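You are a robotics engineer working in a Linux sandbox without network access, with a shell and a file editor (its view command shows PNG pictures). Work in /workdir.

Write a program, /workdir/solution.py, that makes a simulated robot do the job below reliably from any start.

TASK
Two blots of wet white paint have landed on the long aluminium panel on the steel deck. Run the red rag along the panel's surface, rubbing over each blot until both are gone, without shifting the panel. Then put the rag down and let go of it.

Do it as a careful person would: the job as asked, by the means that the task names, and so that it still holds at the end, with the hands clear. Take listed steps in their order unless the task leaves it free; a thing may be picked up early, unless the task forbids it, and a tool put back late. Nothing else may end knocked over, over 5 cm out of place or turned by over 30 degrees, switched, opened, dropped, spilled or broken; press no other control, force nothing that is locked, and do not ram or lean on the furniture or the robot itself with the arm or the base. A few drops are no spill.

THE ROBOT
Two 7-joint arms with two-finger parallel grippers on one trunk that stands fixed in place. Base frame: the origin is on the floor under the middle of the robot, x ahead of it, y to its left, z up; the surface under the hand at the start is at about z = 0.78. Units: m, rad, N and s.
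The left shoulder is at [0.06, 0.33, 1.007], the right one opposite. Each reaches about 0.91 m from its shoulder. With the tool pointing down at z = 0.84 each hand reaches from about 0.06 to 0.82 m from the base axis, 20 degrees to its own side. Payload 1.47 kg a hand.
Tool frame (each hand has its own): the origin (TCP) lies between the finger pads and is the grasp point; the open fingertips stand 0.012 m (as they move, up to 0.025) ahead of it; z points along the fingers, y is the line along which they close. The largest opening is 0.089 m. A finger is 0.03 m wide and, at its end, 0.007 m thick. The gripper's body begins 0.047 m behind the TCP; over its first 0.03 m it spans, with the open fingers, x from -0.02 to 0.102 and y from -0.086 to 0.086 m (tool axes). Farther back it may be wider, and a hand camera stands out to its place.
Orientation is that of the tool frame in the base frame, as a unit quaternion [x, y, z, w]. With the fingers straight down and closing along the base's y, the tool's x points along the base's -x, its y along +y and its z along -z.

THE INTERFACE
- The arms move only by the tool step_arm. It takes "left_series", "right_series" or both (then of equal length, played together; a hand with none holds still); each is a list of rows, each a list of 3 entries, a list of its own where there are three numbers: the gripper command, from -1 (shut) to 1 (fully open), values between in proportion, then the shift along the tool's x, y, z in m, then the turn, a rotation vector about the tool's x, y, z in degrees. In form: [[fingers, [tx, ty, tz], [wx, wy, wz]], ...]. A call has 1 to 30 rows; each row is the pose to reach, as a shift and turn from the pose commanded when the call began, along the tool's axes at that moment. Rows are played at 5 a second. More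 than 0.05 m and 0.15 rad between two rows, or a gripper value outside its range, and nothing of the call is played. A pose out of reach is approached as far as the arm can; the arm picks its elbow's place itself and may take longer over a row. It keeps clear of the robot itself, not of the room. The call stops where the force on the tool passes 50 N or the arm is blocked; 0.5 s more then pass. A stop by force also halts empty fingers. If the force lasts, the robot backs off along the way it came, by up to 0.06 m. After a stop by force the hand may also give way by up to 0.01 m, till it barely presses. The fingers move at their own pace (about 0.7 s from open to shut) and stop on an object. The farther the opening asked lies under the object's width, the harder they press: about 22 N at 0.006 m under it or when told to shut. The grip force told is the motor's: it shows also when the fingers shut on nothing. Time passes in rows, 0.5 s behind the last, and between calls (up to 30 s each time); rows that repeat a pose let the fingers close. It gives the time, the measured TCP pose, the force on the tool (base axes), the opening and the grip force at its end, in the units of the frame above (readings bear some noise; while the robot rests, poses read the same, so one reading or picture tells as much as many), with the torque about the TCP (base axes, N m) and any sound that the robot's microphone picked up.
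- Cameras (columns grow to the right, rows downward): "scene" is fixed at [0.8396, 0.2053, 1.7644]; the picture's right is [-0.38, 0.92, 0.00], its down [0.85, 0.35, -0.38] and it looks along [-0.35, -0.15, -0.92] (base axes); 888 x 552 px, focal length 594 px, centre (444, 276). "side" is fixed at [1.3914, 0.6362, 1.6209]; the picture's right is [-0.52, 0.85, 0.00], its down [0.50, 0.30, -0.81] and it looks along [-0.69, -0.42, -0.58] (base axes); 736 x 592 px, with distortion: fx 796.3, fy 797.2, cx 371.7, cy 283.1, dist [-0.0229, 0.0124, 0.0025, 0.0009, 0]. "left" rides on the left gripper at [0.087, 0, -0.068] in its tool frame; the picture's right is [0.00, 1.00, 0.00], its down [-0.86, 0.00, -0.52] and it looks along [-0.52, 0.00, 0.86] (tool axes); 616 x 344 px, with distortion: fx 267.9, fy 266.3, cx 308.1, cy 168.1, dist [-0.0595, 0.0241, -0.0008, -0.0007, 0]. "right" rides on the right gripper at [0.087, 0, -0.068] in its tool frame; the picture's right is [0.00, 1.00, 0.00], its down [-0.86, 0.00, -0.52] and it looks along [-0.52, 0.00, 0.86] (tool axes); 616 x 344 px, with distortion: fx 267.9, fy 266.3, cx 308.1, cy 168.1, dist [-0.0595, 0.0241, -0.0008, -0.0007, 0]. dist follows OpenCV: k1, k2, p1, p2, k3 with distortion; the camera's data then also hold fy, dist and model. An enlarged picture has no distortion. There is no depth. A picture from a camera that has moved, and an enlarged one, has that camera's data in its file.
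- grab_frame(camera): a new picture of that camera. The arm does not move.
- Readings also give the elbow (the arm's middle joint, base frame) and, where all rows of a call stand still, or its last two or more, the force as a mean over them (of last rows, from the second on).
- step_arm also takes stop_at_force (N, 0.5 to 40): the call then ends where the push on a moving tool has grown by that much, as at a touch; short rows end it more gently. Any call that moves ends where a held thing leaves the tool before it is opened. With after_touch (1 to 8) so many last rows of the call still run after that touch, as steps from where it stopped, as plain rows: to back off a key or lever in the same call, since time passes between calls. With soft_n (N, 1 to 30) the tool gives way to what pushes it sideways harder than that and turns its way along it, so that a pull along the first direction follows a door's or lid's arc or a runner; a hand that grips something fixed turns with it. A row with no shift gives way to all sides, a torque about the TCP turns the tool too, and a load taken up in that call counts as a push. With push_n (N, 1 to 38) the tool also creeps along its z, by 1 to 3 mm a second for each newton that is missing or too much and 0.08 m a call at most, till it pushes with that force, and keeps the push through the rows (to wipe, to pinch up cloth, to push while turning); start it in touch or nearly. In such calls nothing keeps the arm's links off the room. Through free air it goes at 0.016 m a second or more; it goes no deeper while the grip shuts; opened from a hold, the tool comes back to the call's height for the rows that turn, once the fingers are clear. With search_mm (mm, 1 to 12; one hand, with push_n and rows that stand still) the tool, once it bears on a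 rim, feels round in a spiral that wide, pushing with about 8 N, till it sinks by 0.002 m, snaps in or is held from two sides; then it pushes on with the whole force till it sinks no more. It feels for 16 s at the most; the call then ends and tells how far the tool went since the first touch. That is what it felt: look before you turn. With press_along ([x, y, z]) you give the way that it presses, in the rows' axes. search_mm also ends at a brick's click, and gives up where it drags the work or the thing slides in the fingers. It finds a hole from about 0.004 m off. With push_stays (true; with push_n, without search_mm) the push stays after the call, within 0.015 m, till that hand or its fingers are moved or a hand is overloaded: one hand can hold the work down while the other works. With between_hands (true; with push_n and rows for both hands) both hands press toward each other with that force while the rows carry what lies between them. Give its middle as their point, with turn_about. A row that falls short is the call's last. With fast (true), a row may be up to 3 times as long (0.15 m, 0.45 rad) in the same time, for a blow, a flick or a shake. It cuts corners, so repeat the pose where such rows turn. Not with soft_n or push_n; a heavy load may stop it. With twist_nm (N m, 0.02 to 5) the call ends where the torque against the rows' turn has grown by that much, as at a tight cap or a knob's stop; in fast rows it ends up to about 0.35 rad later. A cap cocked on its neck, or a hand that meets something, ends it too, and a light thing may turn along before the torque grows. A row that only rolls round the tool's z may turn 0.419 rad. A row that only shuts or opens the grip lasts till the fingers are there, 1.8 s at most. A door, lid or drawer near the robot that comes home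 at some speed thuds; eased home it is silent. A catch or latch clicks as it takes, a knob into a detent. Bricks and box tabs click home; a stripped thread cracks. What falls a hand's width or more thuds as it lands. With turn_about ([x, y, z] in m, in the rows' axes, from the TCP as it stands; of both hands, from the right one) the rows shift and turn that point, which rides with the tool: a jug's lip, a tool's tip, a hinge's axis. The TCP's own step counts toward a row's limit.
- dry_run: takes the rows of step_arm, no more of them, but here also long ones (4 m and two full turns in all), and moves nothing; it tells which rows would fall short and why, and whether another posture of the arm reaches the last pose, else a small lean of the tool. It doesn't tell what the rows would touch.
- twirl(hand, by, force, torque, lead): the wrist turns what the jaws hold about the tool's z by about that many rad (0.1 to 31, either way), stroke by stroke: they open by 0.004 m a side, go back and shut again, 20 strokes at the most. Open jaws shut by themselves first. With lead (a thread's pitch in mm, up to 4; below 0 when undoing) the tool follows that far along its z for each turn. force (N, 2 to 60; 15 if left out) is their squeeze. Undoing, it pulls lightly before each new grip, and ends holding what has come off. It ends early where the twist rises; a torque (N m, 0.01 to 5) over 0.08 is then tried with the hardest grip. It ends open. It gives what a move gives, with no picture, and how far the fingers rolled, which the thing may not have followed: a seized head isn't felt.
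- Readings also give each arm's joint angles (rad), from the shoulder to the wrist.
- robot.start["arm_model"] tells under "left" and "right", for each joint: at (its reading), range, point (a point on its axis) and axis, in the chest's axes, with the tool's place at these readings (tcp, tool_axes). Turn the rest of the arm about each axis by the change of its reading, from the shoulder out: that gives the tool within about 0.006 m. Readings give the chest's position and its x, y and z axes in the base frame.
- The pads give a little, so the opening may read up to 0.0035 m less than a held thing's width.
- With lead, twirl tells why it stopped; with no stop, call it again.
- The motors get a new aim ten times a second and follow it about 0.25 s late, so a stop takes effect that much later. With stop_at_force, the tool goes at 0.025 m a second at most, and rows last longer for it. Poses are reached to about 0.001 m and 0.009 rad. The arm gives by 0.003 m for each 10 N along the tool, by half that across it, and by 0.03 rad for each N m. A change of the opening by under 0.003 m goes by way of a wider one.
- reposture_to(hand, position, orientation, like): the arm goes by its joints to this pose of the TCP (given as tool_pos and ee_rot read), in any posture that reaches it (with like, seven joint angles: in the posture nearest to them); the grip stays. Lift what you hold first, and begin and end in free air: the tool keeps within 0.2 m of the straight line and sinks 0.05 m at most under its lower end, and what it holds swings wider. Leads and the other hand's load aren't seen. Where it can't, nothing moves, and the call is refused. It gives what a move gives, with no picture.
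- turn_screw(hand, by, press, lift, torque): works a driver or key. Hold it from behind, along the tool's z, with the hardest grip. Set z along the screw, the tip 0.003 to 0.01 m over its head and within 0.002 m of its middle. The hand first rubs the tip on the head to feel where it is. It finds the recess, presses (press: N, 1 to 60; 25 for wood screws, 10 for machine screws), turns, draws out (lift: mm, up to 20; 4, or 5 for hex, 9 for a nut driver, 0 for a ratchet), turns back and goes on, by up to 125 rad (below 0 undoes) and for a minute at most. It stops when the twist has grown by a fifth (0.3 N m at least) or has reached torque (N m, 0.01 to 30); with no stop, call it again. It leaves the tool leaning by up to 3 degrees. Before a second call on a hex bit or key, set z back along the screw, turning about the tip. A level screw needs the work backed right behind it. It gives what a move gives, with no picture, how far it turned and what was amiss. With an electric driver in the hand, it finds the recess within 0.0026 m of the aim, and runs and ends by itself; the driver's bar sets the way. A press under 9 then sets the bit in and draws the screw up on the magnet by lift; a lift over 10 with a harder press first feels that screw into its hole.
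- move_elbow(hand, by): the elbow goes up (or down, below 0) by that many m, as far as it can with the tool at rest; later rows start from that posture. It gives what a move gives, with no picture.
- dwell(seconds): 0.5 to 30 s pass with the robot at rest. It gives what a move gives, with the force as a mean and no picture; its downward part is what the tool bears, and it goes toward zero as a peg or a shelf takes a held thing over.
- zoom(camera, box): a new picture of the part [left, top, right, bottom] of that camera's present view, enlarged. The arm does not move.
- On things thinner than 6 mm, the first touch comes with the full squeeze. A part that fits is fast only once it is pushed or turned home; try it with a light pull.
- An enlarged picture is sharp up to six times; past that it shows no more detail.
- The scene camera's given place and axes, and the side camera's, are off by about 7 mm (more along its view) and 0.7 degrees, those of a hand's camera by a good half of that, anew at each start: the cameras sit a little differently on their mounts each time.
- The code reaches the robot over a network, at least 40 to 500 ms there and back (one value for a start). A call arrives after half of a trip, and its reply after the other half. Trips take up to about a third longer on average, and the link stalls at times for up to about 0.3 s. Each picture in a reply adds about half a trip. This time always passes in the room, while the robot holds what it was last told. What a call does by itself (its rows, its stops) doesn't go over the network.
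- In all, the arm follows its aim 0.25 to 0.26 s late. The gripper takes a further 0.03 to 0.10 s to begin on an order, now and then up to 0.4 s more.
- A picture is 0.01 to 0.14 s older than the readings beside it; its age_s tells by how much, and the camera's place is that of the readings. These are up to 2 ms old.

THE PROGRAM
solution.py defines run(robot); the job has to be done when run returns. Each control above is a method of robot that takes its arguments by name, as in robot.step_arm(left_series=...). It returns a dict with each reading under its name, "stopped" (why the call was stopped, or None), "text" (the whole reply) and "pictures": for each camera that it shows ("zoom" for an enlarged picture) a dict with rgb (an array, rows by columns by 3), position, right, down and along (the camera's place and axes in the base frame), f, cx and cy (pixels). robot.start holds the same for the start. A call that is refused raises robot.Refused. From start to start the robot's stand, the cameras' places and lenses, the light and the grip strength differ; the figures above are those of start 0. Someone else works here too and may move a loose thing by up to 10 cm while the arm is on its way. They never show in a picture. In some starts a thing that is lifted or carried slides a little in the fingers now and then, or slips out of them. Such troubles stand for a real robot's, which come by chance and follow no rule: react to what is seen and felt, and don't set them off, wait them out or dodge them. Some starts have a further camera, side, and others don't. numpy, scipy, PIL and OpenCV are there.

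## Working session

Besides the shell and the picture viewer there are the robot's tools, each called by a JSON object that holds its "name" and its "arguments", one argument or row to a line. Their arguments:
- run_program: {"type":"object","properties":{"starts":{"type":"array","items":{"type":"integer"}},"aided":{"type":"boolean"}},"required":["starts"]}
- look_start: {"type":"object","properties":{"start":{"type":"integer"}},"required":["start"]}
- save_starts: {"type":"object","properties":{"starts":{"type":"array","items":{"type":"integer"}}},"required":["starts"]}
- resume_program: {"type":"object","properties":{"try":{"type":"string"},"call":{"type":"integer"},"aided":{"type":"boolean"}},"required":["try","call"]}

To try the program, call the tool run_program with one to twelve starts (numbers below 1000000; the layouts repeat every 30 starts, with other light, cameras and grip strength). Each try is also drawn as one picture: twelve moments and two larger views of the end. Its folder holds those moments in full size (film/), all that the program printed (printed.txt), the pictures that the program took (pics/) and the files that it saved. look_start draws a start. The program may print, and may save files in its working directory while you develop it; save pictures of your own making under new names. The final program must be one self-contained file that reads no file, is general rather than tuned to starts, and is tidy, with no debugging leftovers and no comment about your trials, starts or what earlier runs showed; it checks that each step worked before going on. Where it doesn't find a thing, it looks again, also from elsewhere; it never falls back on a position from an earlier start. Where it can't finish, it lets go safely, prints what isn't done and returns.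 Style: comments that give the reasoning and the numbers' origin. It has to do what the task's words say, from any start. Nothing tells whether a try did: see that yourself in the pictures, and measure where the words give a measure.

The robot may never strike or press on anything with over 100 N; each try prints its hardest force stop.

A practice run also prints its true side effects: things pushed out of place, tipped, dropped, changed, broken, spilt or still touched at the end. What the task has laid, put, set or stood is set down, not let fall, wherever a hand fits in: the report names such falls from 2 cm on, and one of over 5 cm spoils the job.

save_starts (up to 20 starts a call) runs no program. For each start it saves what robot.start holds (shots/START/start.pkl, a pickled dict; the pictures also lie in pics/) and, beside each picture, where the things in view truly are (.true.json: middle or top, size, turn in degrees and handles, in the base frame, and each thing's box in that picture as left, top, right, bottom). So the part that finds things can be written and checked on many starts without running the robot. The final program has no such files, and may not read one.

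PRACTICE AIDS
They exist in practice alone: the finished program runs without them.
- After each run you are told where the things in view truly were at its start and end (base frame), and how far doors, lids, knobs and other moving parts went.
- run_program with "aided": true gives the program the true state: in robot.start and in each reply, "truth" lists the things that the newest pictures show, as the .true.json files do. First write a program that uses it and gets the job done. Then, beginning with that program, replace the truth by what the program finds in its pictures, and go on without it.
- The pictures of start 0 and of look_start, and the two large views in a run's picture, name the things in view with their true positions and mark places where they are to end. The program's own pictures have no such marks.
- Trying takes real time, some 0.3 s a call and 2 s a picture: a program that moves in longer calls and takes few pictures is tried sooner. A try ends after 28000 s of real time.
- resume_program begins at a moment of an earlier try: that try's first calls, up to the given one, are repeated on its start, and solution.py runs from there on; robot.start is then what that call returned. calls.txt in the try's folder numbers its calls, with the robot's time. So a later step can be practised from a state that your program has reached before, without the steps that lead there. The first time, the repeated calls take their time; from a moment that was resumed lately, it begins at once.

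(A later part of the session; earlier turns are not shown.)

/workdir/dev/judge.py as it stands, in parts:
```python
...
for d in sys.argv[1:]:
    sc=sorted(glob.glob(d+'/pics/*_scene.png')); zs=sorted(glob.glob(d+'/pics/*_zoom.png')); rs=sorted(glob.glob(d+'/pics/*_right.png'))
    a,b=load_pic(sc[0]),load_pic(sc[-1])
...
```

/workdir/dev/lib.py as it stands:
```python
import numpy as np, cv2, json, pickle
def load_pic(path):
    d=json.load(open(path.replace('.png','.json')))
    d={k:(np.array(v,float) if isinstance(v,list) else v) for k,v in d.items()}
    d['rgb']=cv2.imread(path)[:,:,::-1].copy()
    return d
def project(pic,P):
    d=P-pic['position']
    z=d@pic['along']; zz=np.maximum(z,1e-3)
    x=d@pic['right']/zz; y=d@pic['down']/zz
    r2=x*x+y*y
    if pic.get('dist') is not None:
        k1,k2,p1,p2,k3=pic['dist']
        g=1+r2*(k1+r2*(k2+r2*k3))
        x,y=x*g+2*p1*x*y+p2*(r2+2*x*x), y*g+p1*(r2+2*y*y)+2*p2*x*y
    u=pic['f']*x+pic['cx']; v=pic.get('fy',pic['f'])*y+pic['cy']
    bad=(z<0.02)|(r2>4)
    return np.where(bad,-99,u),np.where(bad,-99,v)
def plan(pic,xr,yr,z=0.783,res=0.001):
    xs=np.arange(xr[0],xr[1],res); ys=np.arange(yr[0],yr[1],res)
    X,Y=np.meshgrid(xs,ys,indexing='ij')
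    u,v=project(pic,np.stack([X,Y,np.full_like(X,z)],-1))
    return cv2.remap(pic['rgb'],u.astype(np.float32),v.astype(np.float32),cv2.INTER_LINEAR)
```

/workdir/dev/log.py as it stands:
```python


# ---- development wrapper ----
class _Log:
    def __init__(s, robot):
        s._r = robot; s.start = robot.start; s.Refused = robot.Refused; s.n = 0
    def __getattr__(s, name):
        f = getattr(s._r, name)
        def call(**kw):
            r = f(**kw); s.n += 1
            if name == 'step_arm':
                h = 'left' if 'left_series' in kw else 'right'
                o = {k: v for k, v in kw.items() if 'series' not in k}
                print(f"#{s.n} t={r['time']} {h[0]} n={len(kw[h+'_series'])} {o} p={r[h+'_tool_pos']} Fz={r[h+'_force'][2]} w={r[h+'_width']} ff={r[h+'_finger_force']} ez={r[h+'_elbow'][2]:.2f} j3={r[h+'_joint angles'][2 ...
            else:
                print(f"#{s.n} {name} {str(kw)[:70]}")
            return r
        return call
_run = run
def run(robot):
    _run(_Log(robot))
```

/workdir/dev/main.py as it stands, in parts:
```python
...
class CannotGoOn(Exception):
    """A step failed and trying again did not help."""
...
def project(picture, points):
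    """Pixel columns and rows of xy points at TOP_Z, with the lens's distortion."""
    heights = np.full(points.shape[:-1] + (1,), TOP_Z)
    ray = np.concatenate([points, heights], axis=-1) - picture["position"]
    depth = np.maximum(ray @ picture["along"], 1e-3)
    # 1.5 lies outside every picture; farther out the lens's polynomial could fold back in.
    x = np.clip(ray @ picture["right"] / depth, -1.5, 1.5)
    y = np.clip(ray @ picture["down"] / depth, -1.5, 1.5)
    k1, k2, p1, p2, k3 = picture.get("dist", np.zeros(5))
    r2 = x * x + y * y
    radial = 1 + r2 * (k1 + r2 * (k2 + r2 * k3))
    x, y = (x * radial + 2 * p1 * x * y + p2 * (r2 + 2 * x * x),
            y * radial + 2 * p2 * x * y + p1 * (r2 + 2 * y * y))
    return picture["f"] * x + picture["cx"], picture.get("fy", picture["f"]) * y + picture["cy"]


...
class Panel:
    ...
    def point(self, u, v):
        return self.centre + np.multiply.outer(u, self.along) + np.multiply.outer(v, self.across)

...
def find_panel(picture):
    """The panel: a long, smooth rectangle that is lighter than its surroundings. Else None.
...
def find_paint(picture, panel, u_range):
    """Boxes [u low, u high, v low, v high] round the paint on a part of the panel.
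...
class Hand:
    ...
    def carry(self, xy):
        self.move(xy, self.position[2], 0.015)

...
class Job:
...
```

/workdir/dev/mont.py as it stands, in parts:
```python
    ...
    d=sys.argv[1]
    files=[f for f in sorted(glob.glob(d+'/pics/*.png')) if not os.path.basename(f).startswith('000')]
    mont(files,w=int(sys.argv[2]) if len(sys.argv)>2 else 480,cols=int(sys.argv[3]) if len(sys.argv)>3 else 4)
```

{"name": "run_program", "arguments": {
  "starts": [4,6,24,25]
}}

```text
start 4: the program ran to its end; ended at 365 s after 180 calls; force stops 0; side effects: none; picture: runs/011_start4/film.png
truly, at the start (base frame, m): rag middle [0.652, 0.228, 0.783]; aluminium sheet middle [0.57, -0.25, 0.781], turned 0.0 degrees; steel test plate middle [0.45, 0.4, 0.783], turned -87.0 degrees
truly, at the end (base frame, m): rag middle [0.509, 0.193, 0.794]; steel test plate middle [0.45, 0.4, 0.783], turned -87.0 degrees; steel test plate middle [0.45, 0.545, 0.783], turned -94.0 degrees; aluminium sheet middle [0.57, -0.25, 0.781], turned 0.0 degrees; small offcut middle [0.451, 0.7, 0.787], turned -40.0 degrees; scrap tin middle [0.45, 0.72, 0.802], turned -88.0 degrees
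truly, parts that move: near left strap turns from 0 (shut) to 50 (open) degrees: 0 at the start, 0 to 0 on the way, 0 at the end; near right strap turns from 0 (shut) to 50 (open) degrees: -0 at the start, -0 to -0 on the way, -0 at the end
7, 0.8214] Fz=3.9 w=0.009 ff=27.1 ez=1.18 j3=-0.8 j7=-0.7  
#155 t=321.4 r n=3 {} p=[0.6384, -0.5239, 0.8504] Fz=-0.7 w=0.009 ff=26.4 ez=1.19 j3=-0.9 j7=-0.7  
#156 t=322.9 r n=4 {} p=[0.6138, -0.4759, 0.8503] Fz=-0.1 w=0.009 ff=26.6 ez=1.21 j3=-0.9 j7=-0.6  
#157 t=325.1 r n=15 {'stop_at_force': 3} p=[0.6137, -0.4753, 0.823] Fz=1.3 w=0.009 ff=26.7 ez=1.21 j3=-0.9 j7=-0.7 stopped in row 8 ( 
#158 t=328.0 r n=11 {'push_n': 5} p=[0.6168, -0.5572, 0.8207] Fz=4.7 w=0.009 ff=26.4 ez=1.19 j3=-0.8 j7=-0.8  
#159 t=329.2 r n=3 {} p=[0.6161, -0.5576, 0.8478] Fz=-0.6 w=0.009 ff=26.2 ez=1.20 j3=-0.9 j7=-0.7  
#160 t=330.1 r n=1 {} p=[0.6259, -0.5598, 0.8472] Fz=-0.4 w=0.009 ff=26.6 ez=1.19 j3=-0.8 j7=-0.7  
#161 t=332.3 r n=14 {'stop_at_force': 3} p=[0.6274, -0.5597, 0.8225] Fz=2.0 w=0.009 ff=26.7 ez=1.18 j3=-0.8 j7=-0.7 stopped in row 8 ( 
#162 t=333.9 r n=5 {'push_n': 5} p=[0.6265, -0.5249, 0.821] Fz=2.9 w=0.009 ff=26.7 ez=1.20 j3=-0.8 j7=-0.7  
#163 t=335.2 r n=3 {} p=[0.6269, -0.5237, 0.8487] Fz=0.8 w=0.009 ff=26.2 ez=1.20 j3=-0.8 j7=-0.7  
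#164 t=340.4 r n=22 {} p=[0.5614, -0.2036, 0.8481] Fz=0.2 w=0.009 ff=26.8 ez=1.25 j3=-0.9 j7=-0.1  
#165 t=345.4 r n=22 {} p=[0.4963, 0.1151, 0.8476] Fz=0.7 w=0.009 ff=26.8 ez=1.19 j3=-0.7 j7=0.5  
#166 t=347.4 r n=7 {} p=[0.4782, 0.2199, 0.8486] Fz=-0.7 w=0.009 ff=26.0 ez=1.12 j3=-0.6 j7=0.7  
#167 t=349.7 r n=14 {'stop_at_force': 3} p=[0.4771, 0.2201, 0.8215] Fz=1.8 w=0.009 ff=26.9 ez=1.12 j3=-0.6 j7=0.7 stopped in row 8 ( 
#168 t=351.2 r n=2 {} p=[0.4764, 0.2192, 0.8223] Fz=-0.8 w=0.0582 ff=0.0 ez=1.12 j3=-0.6 j7=0.7  
#169 t=352.7 r n=4 {} p=[0.4757, 0.2195, 0.8989] Fz=-1.4 w=0.0582 ff=0.1 ez=1.13 j3=-0.6 j7=0.7  
#170 t=357.7 r n=22 {} p=[0.416, -0.1051, 1.0947] Fz=-0.4 w=0.0888 ff=0.1 ez=1.30 j3=-0.6 j7=-2.1  
#171 t=359.0 r n=3 {} p=[0.4055, -0.1496, 1.12] Fz=0.3 w=0.0888 ff=0.1 ez=1.30 j3=-0.6 j7=-2.5  
#172 grab_frame {'camera': 'right'}
#173 t=360.2 r n=1 {} p=[0.4062, -0.1498, 1.1209] Fz=0.1 w=0.0888 ff=0.0 ez=1.30 j3=-0.6 j7=-2.5  
#174 grab_frame {'camera': 'right'}
#175 zoom {'camera': 'right', 'box': [49, 117, 272, 217]}
#176 t=362.5 r n=6 {} p=[0.4076, 0.0708, 1.1216] Fz=0.5 w=0.0888 ff=0.1 ez=1.28 j3=-0.6 j7=-2.4  
#177 grab_frame {'camera': 'right'}
#178 zoom {'camera': 'right', 'box': [95, 116, 312, 218]}
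#179 t=365.2 r n=8 {} p=[0.4213, -0.2193, 1.1173] Fz=-0.4 w=0.0888 ff=0.1 ez=1.29 j3=-0.7 j7=-2.6  
#180 grab_frame {'camera': 'scene'}
Done: no paint is left to be seen, and the rag lies beside the panel.

start 6: the program ran to its end; ended at 259 s after 126 calls; force stops 0; side effects: none; picture: runs/011_start6/film.png
truly, at the start (base frame, m): rag middle [0.652, 0.178, 0.783]; aluminium sheet middle [0.57, -0.3, 0.781], turned 0.0 degrees; steel test plate middle [0.45, 0.35, 0.783], turned -87.0 degrees; steel test plate middle [0.45, 0.495, 0.783], turned -94.0 degrees
truly, at the end (base frame, m): rag middle [0.513, 0.154, 0.791]; steel test plate middle [0.45, 0.495, 0.783], turned -94.0 degrees; steel test plate middle [0.45, 0.35, 0.783], turned -87.0 degrees; aluminium sheet middle [0.57, -0.3, 0.781], turned 0.0 degrees; small offcut middle [0.451, 0.65, 0.787], turned -40.0 degrees; scrap tin middle [0.45, 0.67, 0.802], turned -88.0 degrees; small offcut middle [0.493, 0.689, 0.787], turned 10.0 degrees; quench pot middle [0.61, 0.68, 0.835], turned -90.0 degrees
truly, parts that move: near left strap turns from 0 (shut) to 50 (open) degrees: 0 at the start, 0 to 0 on the way, 0 at the end; near right strap turns from 0 (shut) to 50 (open) degrees: -0 at the start, -0 to -0 on the way, -0 at the end
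8 j3=-1.1 j7=-0.6 stopped in row 8 ( 
#101 t=211.6 r n=18 {'push_n': 5} p=[0.6257, -0.2743, 0.8185] Fz=5.0 w=0.0111 ff=17.5 ez=1.19 j3=-1.0 j7=-0.4  
#102 t=212.9 r n=3 {} p=[0.6248, -0.2737, 0.8466] Fz=0.5 w=0.0111 ff=17.4 ez=1.20 j3=-1.1 j7=-0.4  
#103 t=214.4 r n=4 {} p=[0.601, -0.224, 0.8464] Fz=-0.8 w=0.0111 ff=17.4 ez=1.21 j3=-1.1 j7=-0.3  
#104 t=216.6 r n=14 {'stop_at_force': 3} p=[0.6017, -0.2238, 0.8207] Fz=0.5 w=0.0111 ff=17.2 ez=1.20 j3=-1.0 j7=-0.3 stopped in row 8 ( 
#105 t=220.9 r n=18 {'push_n': 5} p=[0.6015, -0.3622, 0.8185] Fz=4.5 w=0.0111 ff=17.0 ez=1.21 j3=-1.0 j7=-0.6  
#106 t=222.3 r n=3 {} p=[0.6001, -0.3628, 0.8465] Fz=0.5 w=0.0111 ff=17.0 ez=1.22 j3=-1.1 j7=-0.5  
#107 t=223.8 r n=4 {} p=[0.6148, -0.4132, 0.8463] Fz=0.3 w=0.0111 ff=17.6 ez=1.20 j3=-1.0 j7=-0.6  
#108 t=226.1 r n=14 {'stop_at_force': 3} p=[0.6156, -0.4133, 0.8197] Fz=2.6 w=0.0111 ff=17.8 ez=1.20 j3=-1.0 j7=-0.6 stopped in row 8 ( 
#109 t=230.4 r n=18 {'push_n': 5} p=[0.6135, -0.2742, 0.8188] Fz=5.6 w=0.0111 ff=17.8 ez=1.21 j3=-1.0 j7=-0.4  
#110 t=231.7 r n=3 {} p=[0.6143, -0.2738, 0.8461] Fz=-0.1 w=0.0111 ff=17.4 ez=1.22 j3=-1.0 j7=-0.3  
#111 t=236.8 r n=22 {} p=[0.5542, 0.0505, 0.846] Fz=-0.2 w=0.0111 ff=17.6 ez=1.18 j3=-0.9 j7=0.3  
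#112 t=239.1 r n=8 {} p=[0.5319, 0.1685, 0.8467] Fz=-0.8 w=0.0111 ff=17.7 ez=1.12 j3=-0.8 j7=0.5  
#113 t=241.6 r n=14 {'stop_at_force': 3} p=[0.5334, 0.169, 0.8178] Fz=0.6 w=0.0111 ff=17.4 ez=1.11 j3=-0.8 j7=0.5 stopped in row 9 ( 
#114 t=243.2 r n=2 {} p=[0.5334, 0.1686, 0.8177] Fz=-0.1 w=0.0579 ff=0.0 ez=1.11 j3=-0.8 j7=0.5  
#115 t=244.9 r n=5 {} p=[0.5318, 0.1691, 0.8999] Fz=-0.7 w=0.0579 ff=0.0 ez=1.13 j3=-0.8 j7=0.6  
#116 t=250.0 r n=22 {} p=[0.4235, -0.1571, 1.0933] Fz=0.2 w=0.0892 ff=0.0 ez=1.29 j3=-0.8 j7=-2.1  
#117 t=251.3 r n=3 {} p=[0.402, -0.1999, 1.119] Fz=0.2 w=0.0892 ff=0.1 ez=1.27 j3=-0.8 j7=-2.4  
#118 grab_frame {'camera': 'right'}
#119 t=252.7 r n=1 {} p=[0.4045, -0.1977, 1.1206] Fz=-0.4 w=0.0892 ff=0.0 ez=1.27 j3=-0.8 j7=-2.4  
#120 grab_frame {'camera': 'right'}
#121 zoom {'camera': 'right', 'box': [48, 115, 271, 216]}
#122 t=255.5 r n=6 {} p=[0.4053, 0.0203, 1.1199] Fz=-0.3 w=0.0892 ff=0.1 ez=1.30 j3=-0.9 j7=-2.4  
#123 grab_frame {'camera': 'right'}
#124 zoom {'camera': 'right', 'box': [96, 115, 312, 216]}
#125 t=258.3 r n=7 {} p=[0.4204, -0.221, 1.1202] Fz=0.3 w=0.0892 ff=0.0 ez=1.27 j3=-0.8 j7=-2.4  
#126 grab_frame {'camera': 'scene'}
Done: no paint is left to be seen, and the rag lies beside the panel.

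start 24: the program ran to its end; ended at 336 s after 151 calls; force stops 0; side effects: none; picture: runs/011_start24/film.png
truly, at the start (base frame, m): rag middle [0.652, 0.178, 0.783]; steel test plate middle [0.45, 0.35, 0.783], turned -87.0 degrees; steel test plate middle [0.45, 0.495, 0.783], turned -94.0 degrees; aluminium sheet middle [0.57, -0.3, 0.781], turned 0.0 degrees
truly, at the end (base frame, m): rag middle [0.553, 0.109, 0.789]; steel test plate middle [0.45, 0.495, 0.783], turned -94.0 degrees; steel test plate middle [0.45, 0.35, 0.783], turned -87.0 degrees; aluminium sheet middle [0.57, -0.3, 0.781], turned 0.0 degrees; small offcut middle [0.451, 0.65, 0.787], turned -40.0 degrees; scrap tin middle [0.45, 0.67, 0.802], turned -88.0 degrees; small offcut middle [0.411, 0.691, 0.787], turned -90.0 degrees; small offcut middle [0.493, 0.689, 0.787], turned 10.0 degrees; quench pot middle [0.61, 0.68, 0.835], turned -90.0 degrees
truly, parts that move: near left strap turns from 0 (shut) to 50 (open) degrees: 0 at the start, 0 to 0 on the way, 0 at the end; near right strap turns from 0 (shut) to 50 (open) degrees: -0 at the start, -0 to -0 on the way, -0 at the end
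1514, 0.8277] Fz=1.9 w=0.0055 ff=20.0 ez=1.22 j3=-0.5 j7=0.1 stopped in row 6 ( 
#124 t=291.0 r n=18 {'push_n': 5} p=[0.6175, -0.2875, 0.8241] Fz=5.8 w=0.0055 ff=20.2 ez=1.24 j3=-0.5 j7=-0.2  
#125 t=292.3 r n=3 {} p=[0.6172, -0.2897, 0.8519] Fz=0.4 w=0.0055 ff=20.3 ez=1.25 j3=-0.6 j7=-0.1  
#126 t=293.8 r n=4 {} p=[0.6303, -0.338, 0.8517] Fz=-0.7 w=0.0055 ff=20.3 ez=1.24 j3=-0.6 j7=-0.2  
#127 t=296.4 r n=15 {'stop_at_force': 3} p=[0.6317, -0.3388, 0.8196] Fz=0.9 w=0.0055 ff=19.5 ez=1.23 j3=-0.5 j7=-0.3 stopped in row 9 ( 
#128 t=300.7 r n=18 {'push_n': 5} p=[0.6295, -0.2019, 0.8178] Fz=5.4 w=0.0055 ff=20.5 ez=1.22 j3=-0.5 j7=0.0  
#129 t=302.0 r n=3 {} p=[0.6291, -0.2015, 0.8444] Fz=-0.1 w=0.0055 ff=19.8 ez=1.23 j3=-0.5 j7=0.0  
#130 t=307.2 r n=22 {} p=[0.5517, 0.1089, 0.8446] Fz=-0.4 w=0.0055 ff=20.2 ez=1.17 j3=-0.3 j7=0.6  
#131 t=308.7 r n=4 {} p=[0.5384, 0.168, 0.8419] Fz=-0.4 w=0.0055 ff=19.9 ez=1.14 j3=-0.3 j7=0.7  
#132 t=311.1 r n=13 {'stop_at_force': 3} p=[0.5378, 0.1684, 0.8147] Fz=1.6 w=0.0055 ff=20.1 ez=1.13 j3=-0.3 j7=0.7 stopped in row 8 ( 
#133 t=312.7 r n=2 {} p=[0.537, 0.1677, 0.8151] Fz=0.1 w=0.0582 ff=0.1 ez=1.13 j3=-0.3 j7=0.7  
#134 t=314.4 r n=5 {} p=[0.5362, 0.1678, 0.8999] Fz=-0.1 w=0.0582 ff=0.0 ez=1.15 j3=-0.3 j7=0.7  
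#135 t=319.6 r n=22 {} p=[0.419, -0.1495, 1.0951] Fz=0.0 w=0.0887 ff=0.1 ez=1.30 j3=-0.3 j7=-2.2  
#136 t=320.9 r n=3 {} p=[0.4023, -0.1957, 1.1193] Fz=-0.3 w=0.0887 ff=0.0 ez=1.30 j3=-0.4 j7=-2.6  
#137 grab_frame {'camera': 'right'}
#138 t=322.7 r n=3 {} p=[0.4026, -0.2947, 1.1201] Fz=-0.2 w=0.0887 ff=0.1 ez=1.29 j3=-0.4 j7=-2.7  
#139 grab_frame {'camera': 'right'}
#140 t=325.3 r n=6 {} p=[0.4038, -0.0945, 1.1195] Fz=0.1 w=0.0887 ff=0.0 ez=1.31 j3=-0.2 j7=-2.5  
#141 grab_frame {'camera': 'right'}
#142 t=328.1 r n=8 {} p=[0.401, -0.3916, 1.1197] Fz=-0.5 w=0.0887 ff=0.2 ez=1.28 j3=-0.6 j7=-2.6  
#143 grab_frame {'camera': 'right'}
#144 t=330.3 r n=5 {} p=[0.4037, -0.1947, 1.1188] Fz=0.2 w=0.0887 ff=0.1 ez=1.30 j3=-0.3 j7=-2.6  
#145 grab_frame {'camera': 'right'}
#146 zoom {'camera': 'right', 'box': [51, 117, 272, 216]}
#147 t=332.9 r n=6 {} p=[0.4046, 0.0246, 1.1191] Fz=-0.7 w=0.0887 ff=0.1 ez=1.29 j3=-0.2 j7=-2.3  
#148 grab_frame {'camera': 'right'}
#149 zoom {'camera': 'right', 'box': [96, 118, 311, 217]}
#150 t=335.8 r n=7 {} p=[0.421, -0.2213, 1.1205] Fz=-0.2 w=0.0887 ff=0.1 ez=1.30 j3=-0.4 j7=-2.7  
#151 grab_frame {'camera': 'scene'}
Done: no paint is left to be seen, and the rag lies beside the panel.

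start 25: the program ran to its end; ended at 256 s after 120 calls; force stops 0; side effects: none; picture: runs/011_start25/film.png
truly, at the start (base frame, m): rag middle [0.702, 0.178, 0.783]; steel test plate middle [0.5, 0.35, 0.783], turned -87.0 degrees; aluminium sheet middle [0.62, -0.3, 0.781], turned 0.0 degrees; steel test plate middle [0.5, 0.495, 0.783], turned -94.0 degrees
truly, at the end (base frame, m): rag middle [0.551, 0.157, 0.791]; steel test plate middle [0.5, 0.495, 0.783], turned -94.0 degrees; steel test plate middle [0.5, 0.35, 0.783], turned -87.0 degrees; aluminium sheet middle [0.62, -0.3, 0.781], turned 0.0 degrees; small offcut middle [0.501, 0.65, 0.787], turned -40.0 degrees; scrap tin middle [0.5, 0.67, 0.802], turned -88.0 degrees; small offcut middle [0.461, 0.691, 0.787], turned -90.0 degrees; small offcut middle [0.543, 0.689, 0.787], turned 10.0 degrees
truly, parts that move: near left strap turns from 0 (shut) to 50 (open) degrees: 0 at the start, 0 to 0 on the way, 0 at the end; near right strap turns from 0 (shut) to 50 (open) degrees: -0 at the start, -0 to -0 on the way, -0 at the end
.7 ez=1.17 j3=-0.8 j7=-0.8 stopped in row 8 ( 
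#95 t=208.9 r n=18 {'push_n': 5} p=[0.6372, -0.436, 0.8217] Fz=5.1 w=0.0145 ff=24.9 ez=1.20 j3=-0.8 j7=-0.6  
#96 t=210.2 r n=3 {} p=[0.6368, -0.4343, 0.8488] Fz=1.1 w=0.0145 ff=25.0 ez=1.21 j3=-0.8 j7=-0.5  
#97 t=211.6 r n=4 {} p=[0.6124, -0.3857, 0.8496] Fz=0.1 w=0.0145 ff=24.9 ez=1.23 j3=-0.9 j7=-0.5  
#98 t=213.9 r n=14 {'stop_at_force': 3} p=[0.614, -0.3864, 0.8229] Fz=1.7 w=0.0145 ff=24.5 ez=1.22 j3=-0.8 j7=-0.5 stopped in row 8 ( 
#99 t=218.1 r n=18 {'push_n': 5} p=[0.6134, -0.5247, 0.821] Fz=4.9 w=0.0145 ff=24.1 ez=1.20 j3=-0.8 j7=-0.7  
#100 t=219.4 r n=3 {} p=[0.6128, -0.5246, 0.8478] Fz=0.2 w=0.0145 ff=24.6 ez=1.21 j3=-0.8 j7=-0.7  
#101 t=220.9 r n=4 {} p=[0.6259, -0.5765, 0.8495] Fz=-0.4 w=0.0145 ff=24.3 ez=1.19 j3=-0.8 j7=-0.7  
#102 t=223.1 r n=14 {'stop_at_force': 3} p=[0.626, -0.5757, 0.8233] Fz=2.4 w=0.0145 ff=24.5 ez=1.18 j3=-0.8 j7=-0.8 stopped in row 7 ( 
#103 t=227.3 r n=18 {'push_n': 5} p=[0.6246, -0.4365, 0.8213] Fz=5.5 w=0.0145 ff=24.2 ez=1.21 j3=-0.8 j7=-0.5  
#104 t=228.6 r n=3 {} p=[0.6253, -0.4345, 0.8484] Fz=0.5 w=0.0145 ff=24.6 ez=1.22 j3=-0.8 j7=-0.5  
#105 t=233.7 r n=22 {} p=[0.5768, -0.1136, 0.8489] Fz=-0.2 w=0.0145 ff=24.6 ez=1.24 j3=-0.7 j7=0.1  
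#106 t=238.2 r n=19 {} p=[0.5373, 0.1617, 0.8469] Fz=-0.3 w=0.0145 ff=24.8 ez=1.13 j3=-0.6 j7=0.6  
#107 t=240.5 r n=14 {'stop_at_force': 3} p=[0.5388, 0.1634, 0.8198] Fz=2.3 w=0.0145 ff=24.4 ez=1.12 j3=-0.6 j7=0.6 stopped in row 8 ( 
#108 t=241.6 r n=2 {} p=[0.538, 0.1625, 0.8202] Fz=0.3 w=0.0576 ff=0.1 ez=1.13 j3=-0.6 j7=0.6  
#109 t=243.1 r n=4 {} p=[0.5376, 0.1632, 0.9] Fz=0.1 w=0.0576 ff=0.0 ez=1.14 j3=-0.6 j7=0.6  
#110 t=248.2 r n=22 {} p=[0.4649, -0.1574, 1.0914] Fz=-0.2 w=0.0888 ff=0.0 ez=1.30 j3=-0.5 j7=-2.3  
#111 t=249.5 r n=3 {} p=[0.4541, -0.2014, 1.122] Fz=-0.8 w=0.0888 ff=0.0 ez=1.30 j3=-0.6 j7=-2.7  
#112 grab_frame {'camera': 'right'}
#113 t=250.8 r n=1 {} p=[0.4543, -0.2, 1.1193] Fz=-0.9 w=0.0888 ff=0.0 ez=1.30 j3=-0.6 j7=-2.7  
#114 grab_frame {'camera': 'right'}
#115 zoom {'camera': 'right', 'box': [49, 117, 270, 217]}
#116 t=253.3 r n=6 {} p=[0.4548, 0.0156, 1.1217] Fz=0.5 w=0.0888 ff=0.1 ez=1.28 j3=-0.4 j7=-2.5  
#117 grab_frame {'camera': 'right'}
#118 zoom {'camera': 'right', 'box': [97, 118, 311, 218]}
#119 t=255.8 r n=6 {} p=[0.4188, -0.2217, 1.1202] Fz=-0.8 w=0.0888 ff=0.0 ez=1.29 j3=-0.5 j7=-2.6  
#120 grab_frame {'camera': 'scene'}
Done: no paint is left to be seen, and the rag lies beside the panel.
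```

```bash
cd /workdir; python3 dev/judge.py runs/011*; cp v.png v2.png; cat > dev/t6.py <<'E'
"""All zooms of each run with the paint boxes that the program would find."""
import sys,glob,os
sys.path.insert(0,'dev')
from main import *
from lib import load_pic
rows=[]
for d in sys.argv[1:]:
    files=sorted(glob.glob(d+'/pics/*.png')); P=None; ims=[]; k=0
    for f in files:
        if f.endswith('_right.png') and not os.path.basename(f).startswith('000'):
            p=load_pic(f)
            if p['position'][2]>1.17:
                Q=find_panel(p)
                if Q is not None and Q.whole: P=Q
        if f.endswith('_zoom.png'):
            z=load_pic(f); end=P.length/2-0.018
            ur=(-end,0.02) if k%2==0 else (-0.02,end); k+=1
            spots=find_paint(z,P,ur)
            print(d[5:],os.path.basename(f),np.round(np.array(spots)*1000).astype(int).tolist())
            if k<=2: continue
            im=z['rgb'][:,:,::-1].copy()
            for s in spots:
                c,r=project(z,P.point(s[[0,1,1,0]]+np.array([-1,1,1,-1])*0.005,s[[2,2,3,3]]+np.array([-1,-1,1,1])*0.005))
                cv2.polylines(im,[np.stack([c,r],1).astype(np.int32)],True,(0,255,0),1)
            im=cv2.resize(im,(480,270),interpolation=cv2.INTER_AREA)
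            cv2.putText(im,d[9:]+' '+os.path.basename(f)[:3],(5,18),0,0.55,(0,255,255),2); ims.append(im)
    while len(ims)%4: ims.append(np.zeros((270,480,3),np.uint8))
    rows+=[np.hstack(ims[i:i+4]) for i in range(0,len(ims),4)]
cv2.imwrite('v.png',np.vstack(rows))
E
python3 dev/t6.py runs/011*
```

```text
011_start24 | edges moved: left +0.00mm(n=17), right +0.00mm(n=54), far +0.00mm(n=212), near +0.00mm(n=212) | zooms 6 | Done: no paint is left to be seen, and the rag lies beside t
011_start25 | edges moved: left +0.00mm(n=54), right +0.00mm(n=54), far +0.00mm(n=213), near +0.00mm(n=213) | zooms 6 | Done: no paint is left to be seen, and the rag lies beside t
011_start4 | edges moved: left +0.00mm(n=54), right +0.00mm(n=54), far +0.00mm(n=202), near +0.00mm(n=213) | zooms 8 | Done: no paint is left to be seen, and the rag lies beside t
011_start6 | edges moved: left +0.00mm(n=54), right +0.00mm(n=55), far +0.00mm(n=214), near +0.00mm(n=119) | zooms 6 | Done: no paint is left to be seen, and the rag lies beside t
011_start24 008_zoom.png [[-83, -24, -28, 27]]
011_start24 011_zoom.png [[144, 212, -27, 26], [-20, -15, -16, 16]]
011_start24 093_zoom.png [[-177, -171, 18, 24], [-55, -52, 30, 32]]
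011_start24 096_zoom.png [[61, 65, 28, 32], [46, 53, 59, 66]]
011_start24 177_zoom.png []
011_start24 180_zoom.png []
011_start25 008_zoom.png [[-86, -22, -29, 28]]
011_start25 011_zoom.png [[145, 211, -27, 26], [-20, -15, -16, 16]]
011_start25 090_zoom.png [[-186, -175, 3, 10]]
011_start25 093_zoom.png []
011_start25 141_zoom.png []
011_start25 144_zoom.png []
011_start4 007_zoom.png [[-87, -26, -29, 26]]
011_start4 011_zoom.png [[143, 213, -29, 26]]
011_start4 102_zoom.png [[-187, -172, 20, 31], [2, 5, 48, 50]]
011_start4 105_zoom.png [[0, 5, 45, 51]]
011_start4 156_zoom.png [[-320, -313, 54, 62]]
011_start4 159_zoom.png []
011_start4 205_zoom.png []
011_start4 208_zoom.png []
011_start6 008_zoom.png [[-83, -25, -19, 27]]
011_start6 011_zoom.png [[145, 211, -26, 27], [-20, -17, -14, 14]]
011_start6 099_zoom.png [[-25, -17, 41, 49]]
011_start6 102_zoom.png [[-20, -15, 39, 48]]
011_start6 149_zoom.png []
011_start6 152_zoom.png []
```

View /workdir/v.png

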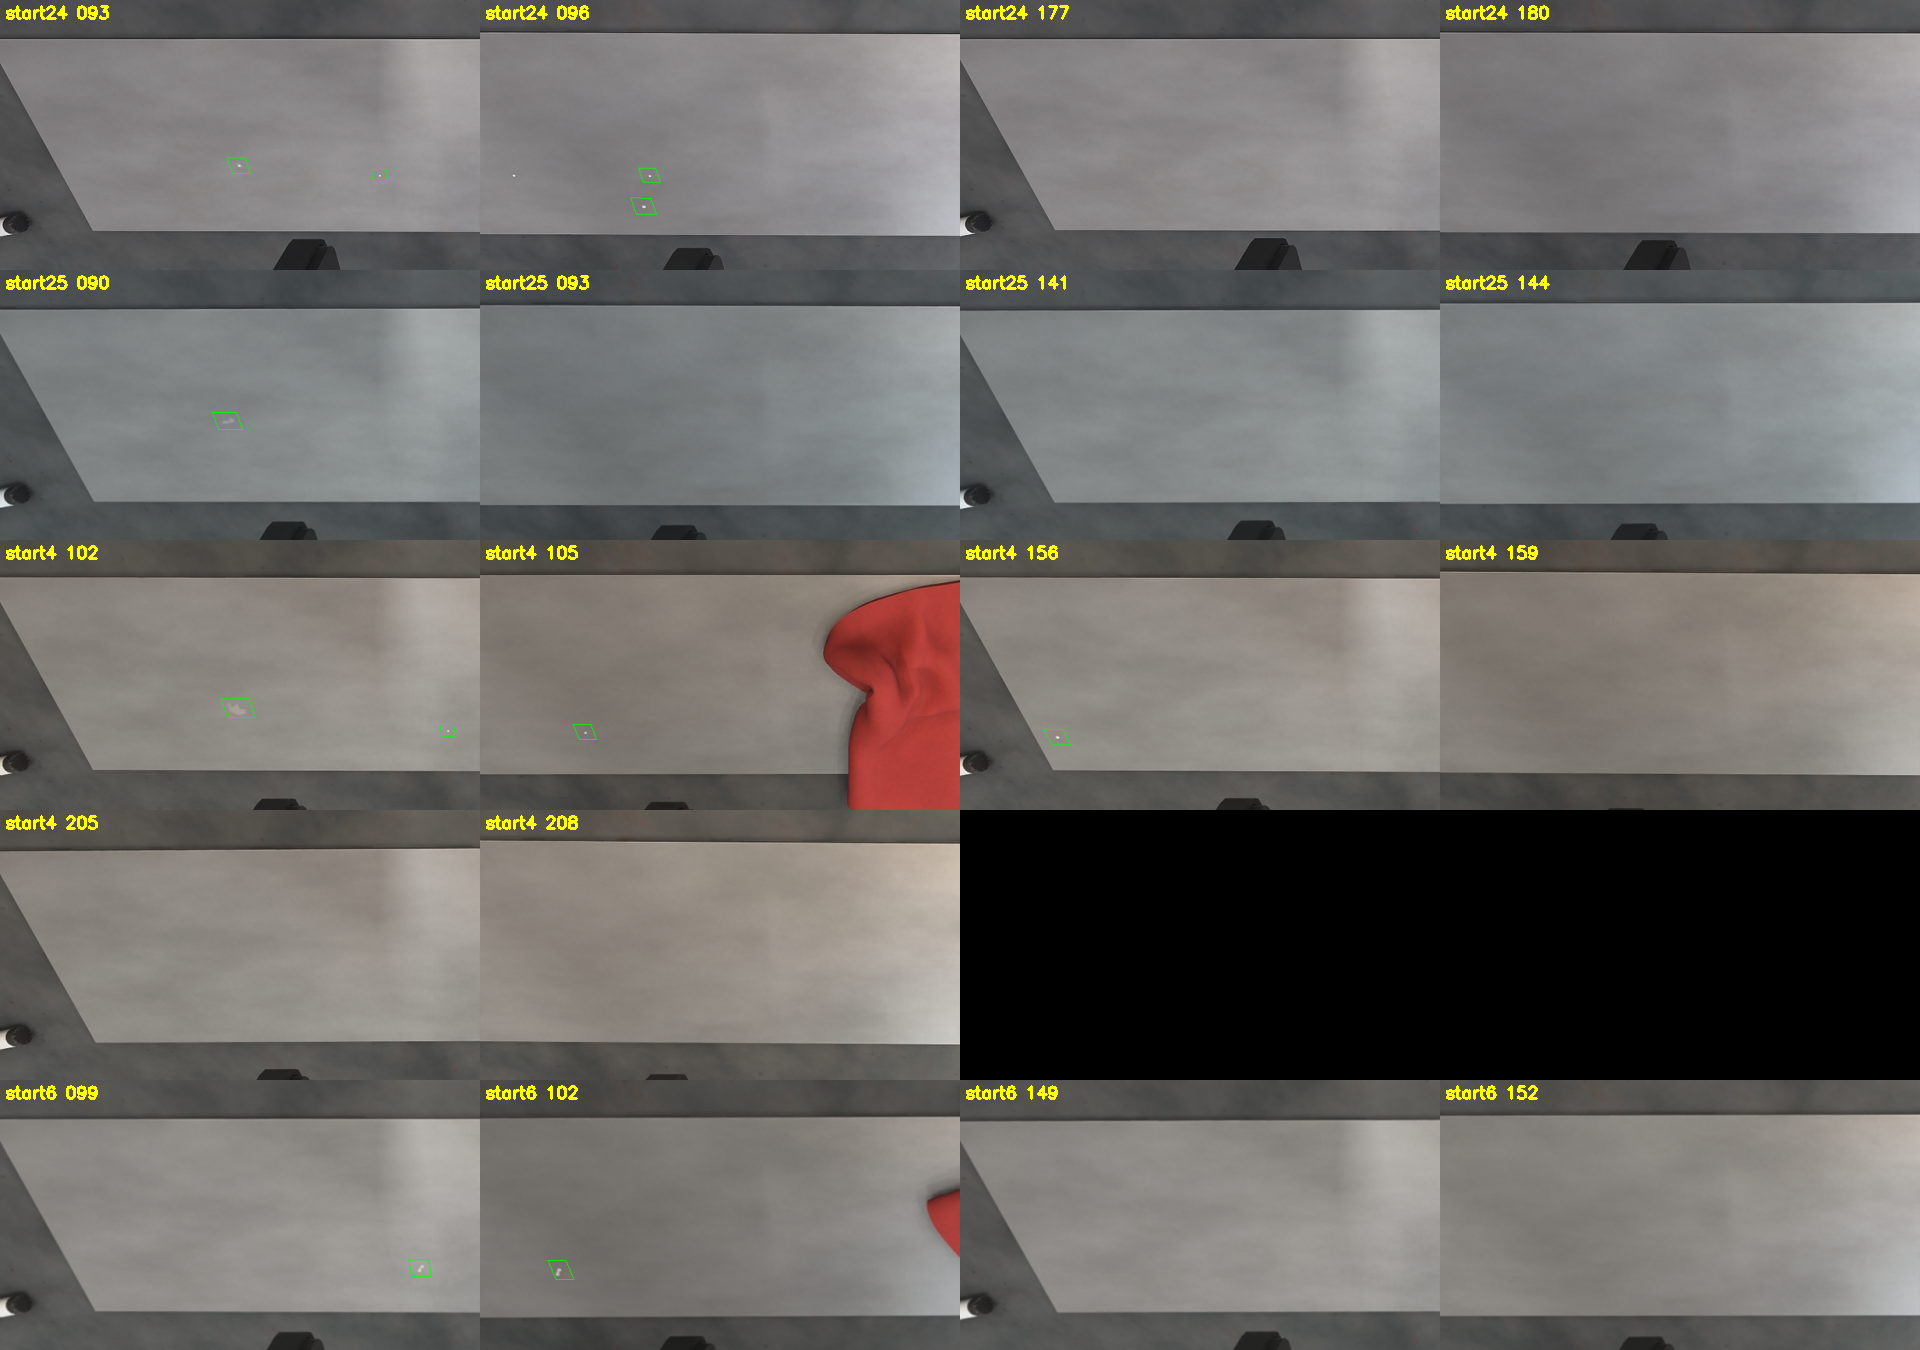

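View /workdir/v2.png

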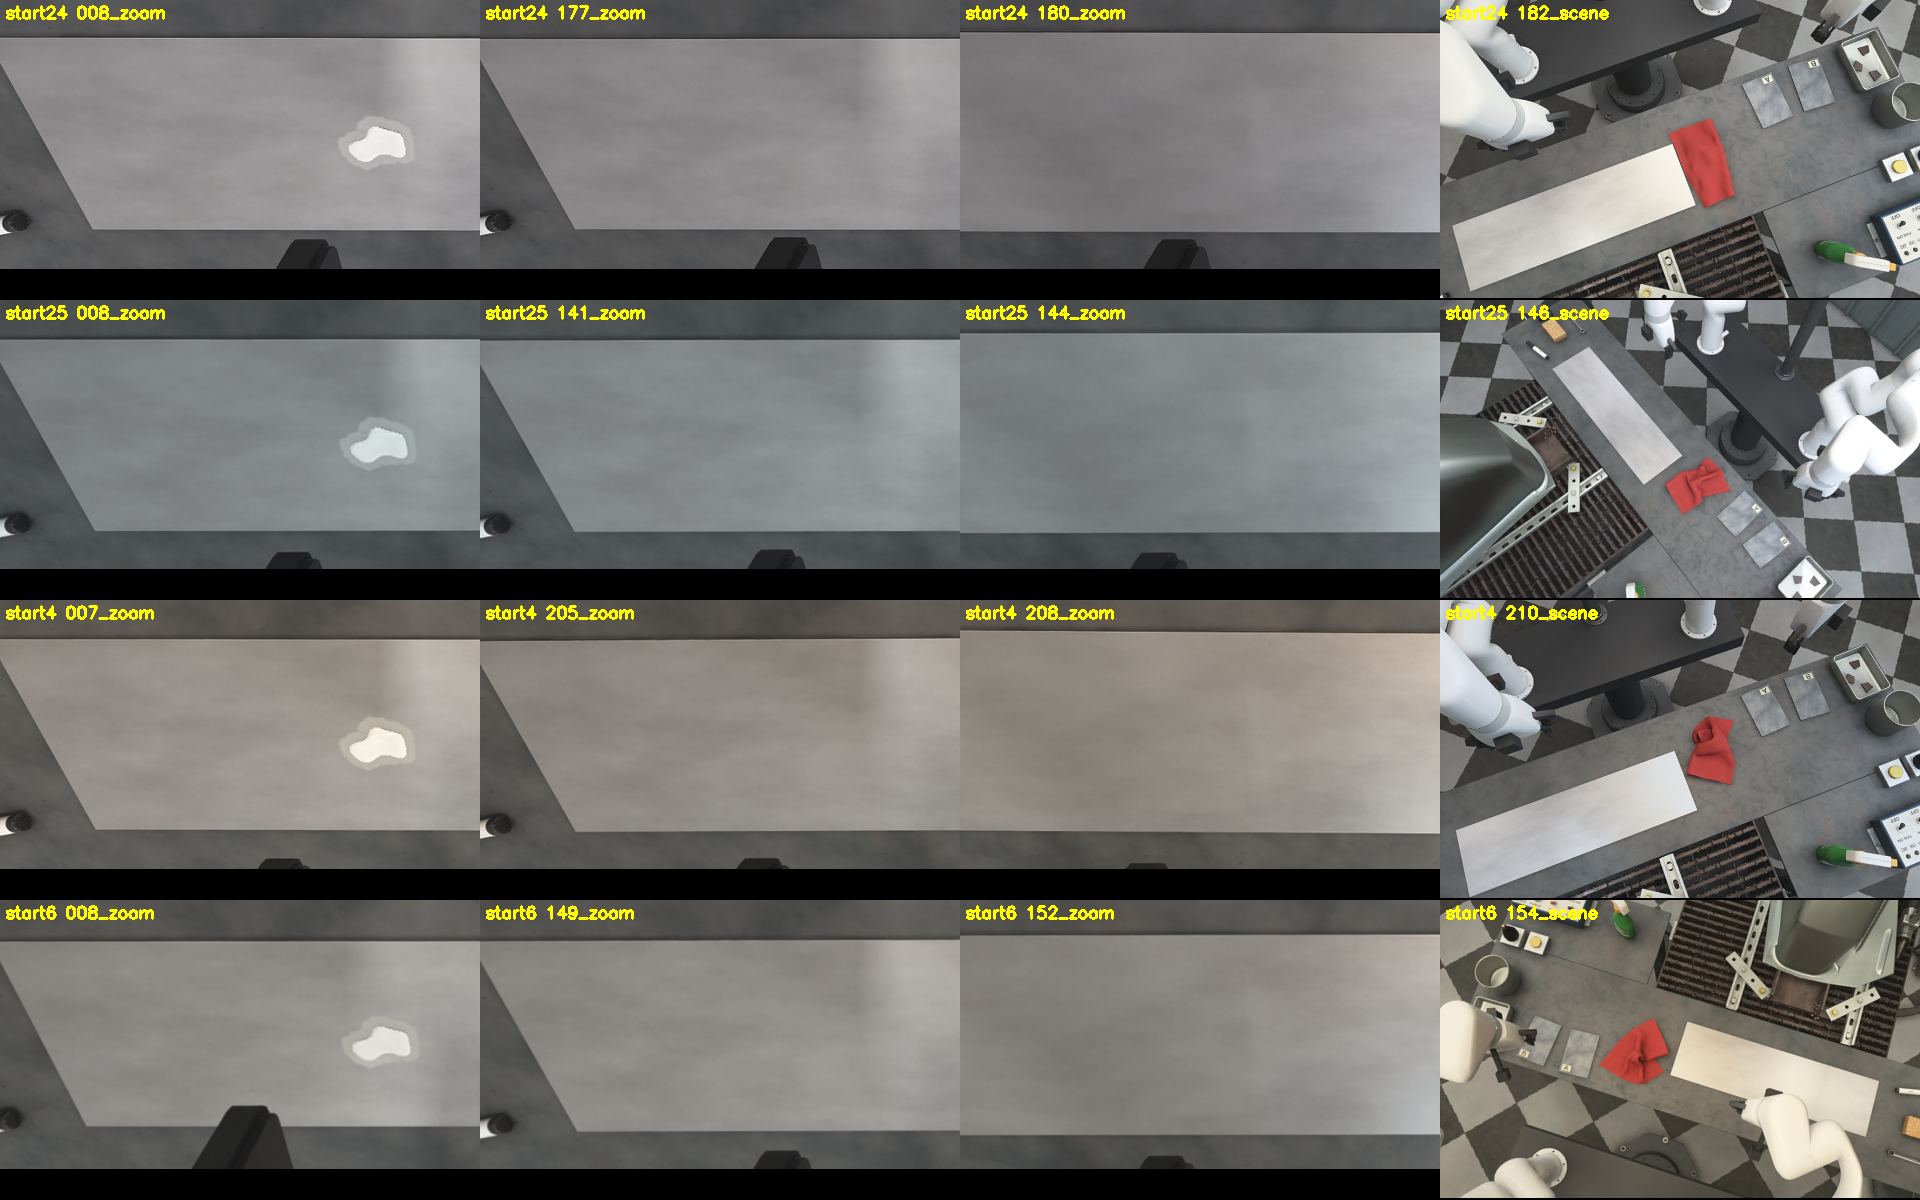

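```bash
cd /workdir && cat > dev/faults2.py <<'E'


# ---- development: injected faults ----
def run(robot):
    p = robot.start['right_tool_pos'][:2]
    mode = next((v for k, v in {(0.4363, -0.1548): 'tidy', (0.4226, -0.1884): 'abort'}.items() if np.allclose(k, p, atol=0.002)), None)
    print('MODE', mode)
    if mode == 'tidy':
        state = {'n': 0, 'put': False}
        survey, beside = Job.survey, Job.beside_panel
        def fake_survey(j, expected=0):
            spots = survey(j, expected); state['n'] += 1
            return spots if state['n'] == 1 else []
        def fake_beside(j, gap):
            if gap > 0.1 and not state['put']:
                state['put'] = True
                return beside(j, -0.04)
            return beside(j, gap)
        Job.survey, Job.beside_panel = fake_survey, fake_beside
    if mode == 'abort':
        def fake_stroke(j, u_from, u_to, v, step):
            j.right.carry(j.panel.point(u_from, v))
            raise CannotGoOn('injected')
        Job.stroke = fake_stroke
    _run(_Log(robot))
E
cat dev/main.py dev/log.py dev/faults2.py > solution.py
```

```text
(no output)
```

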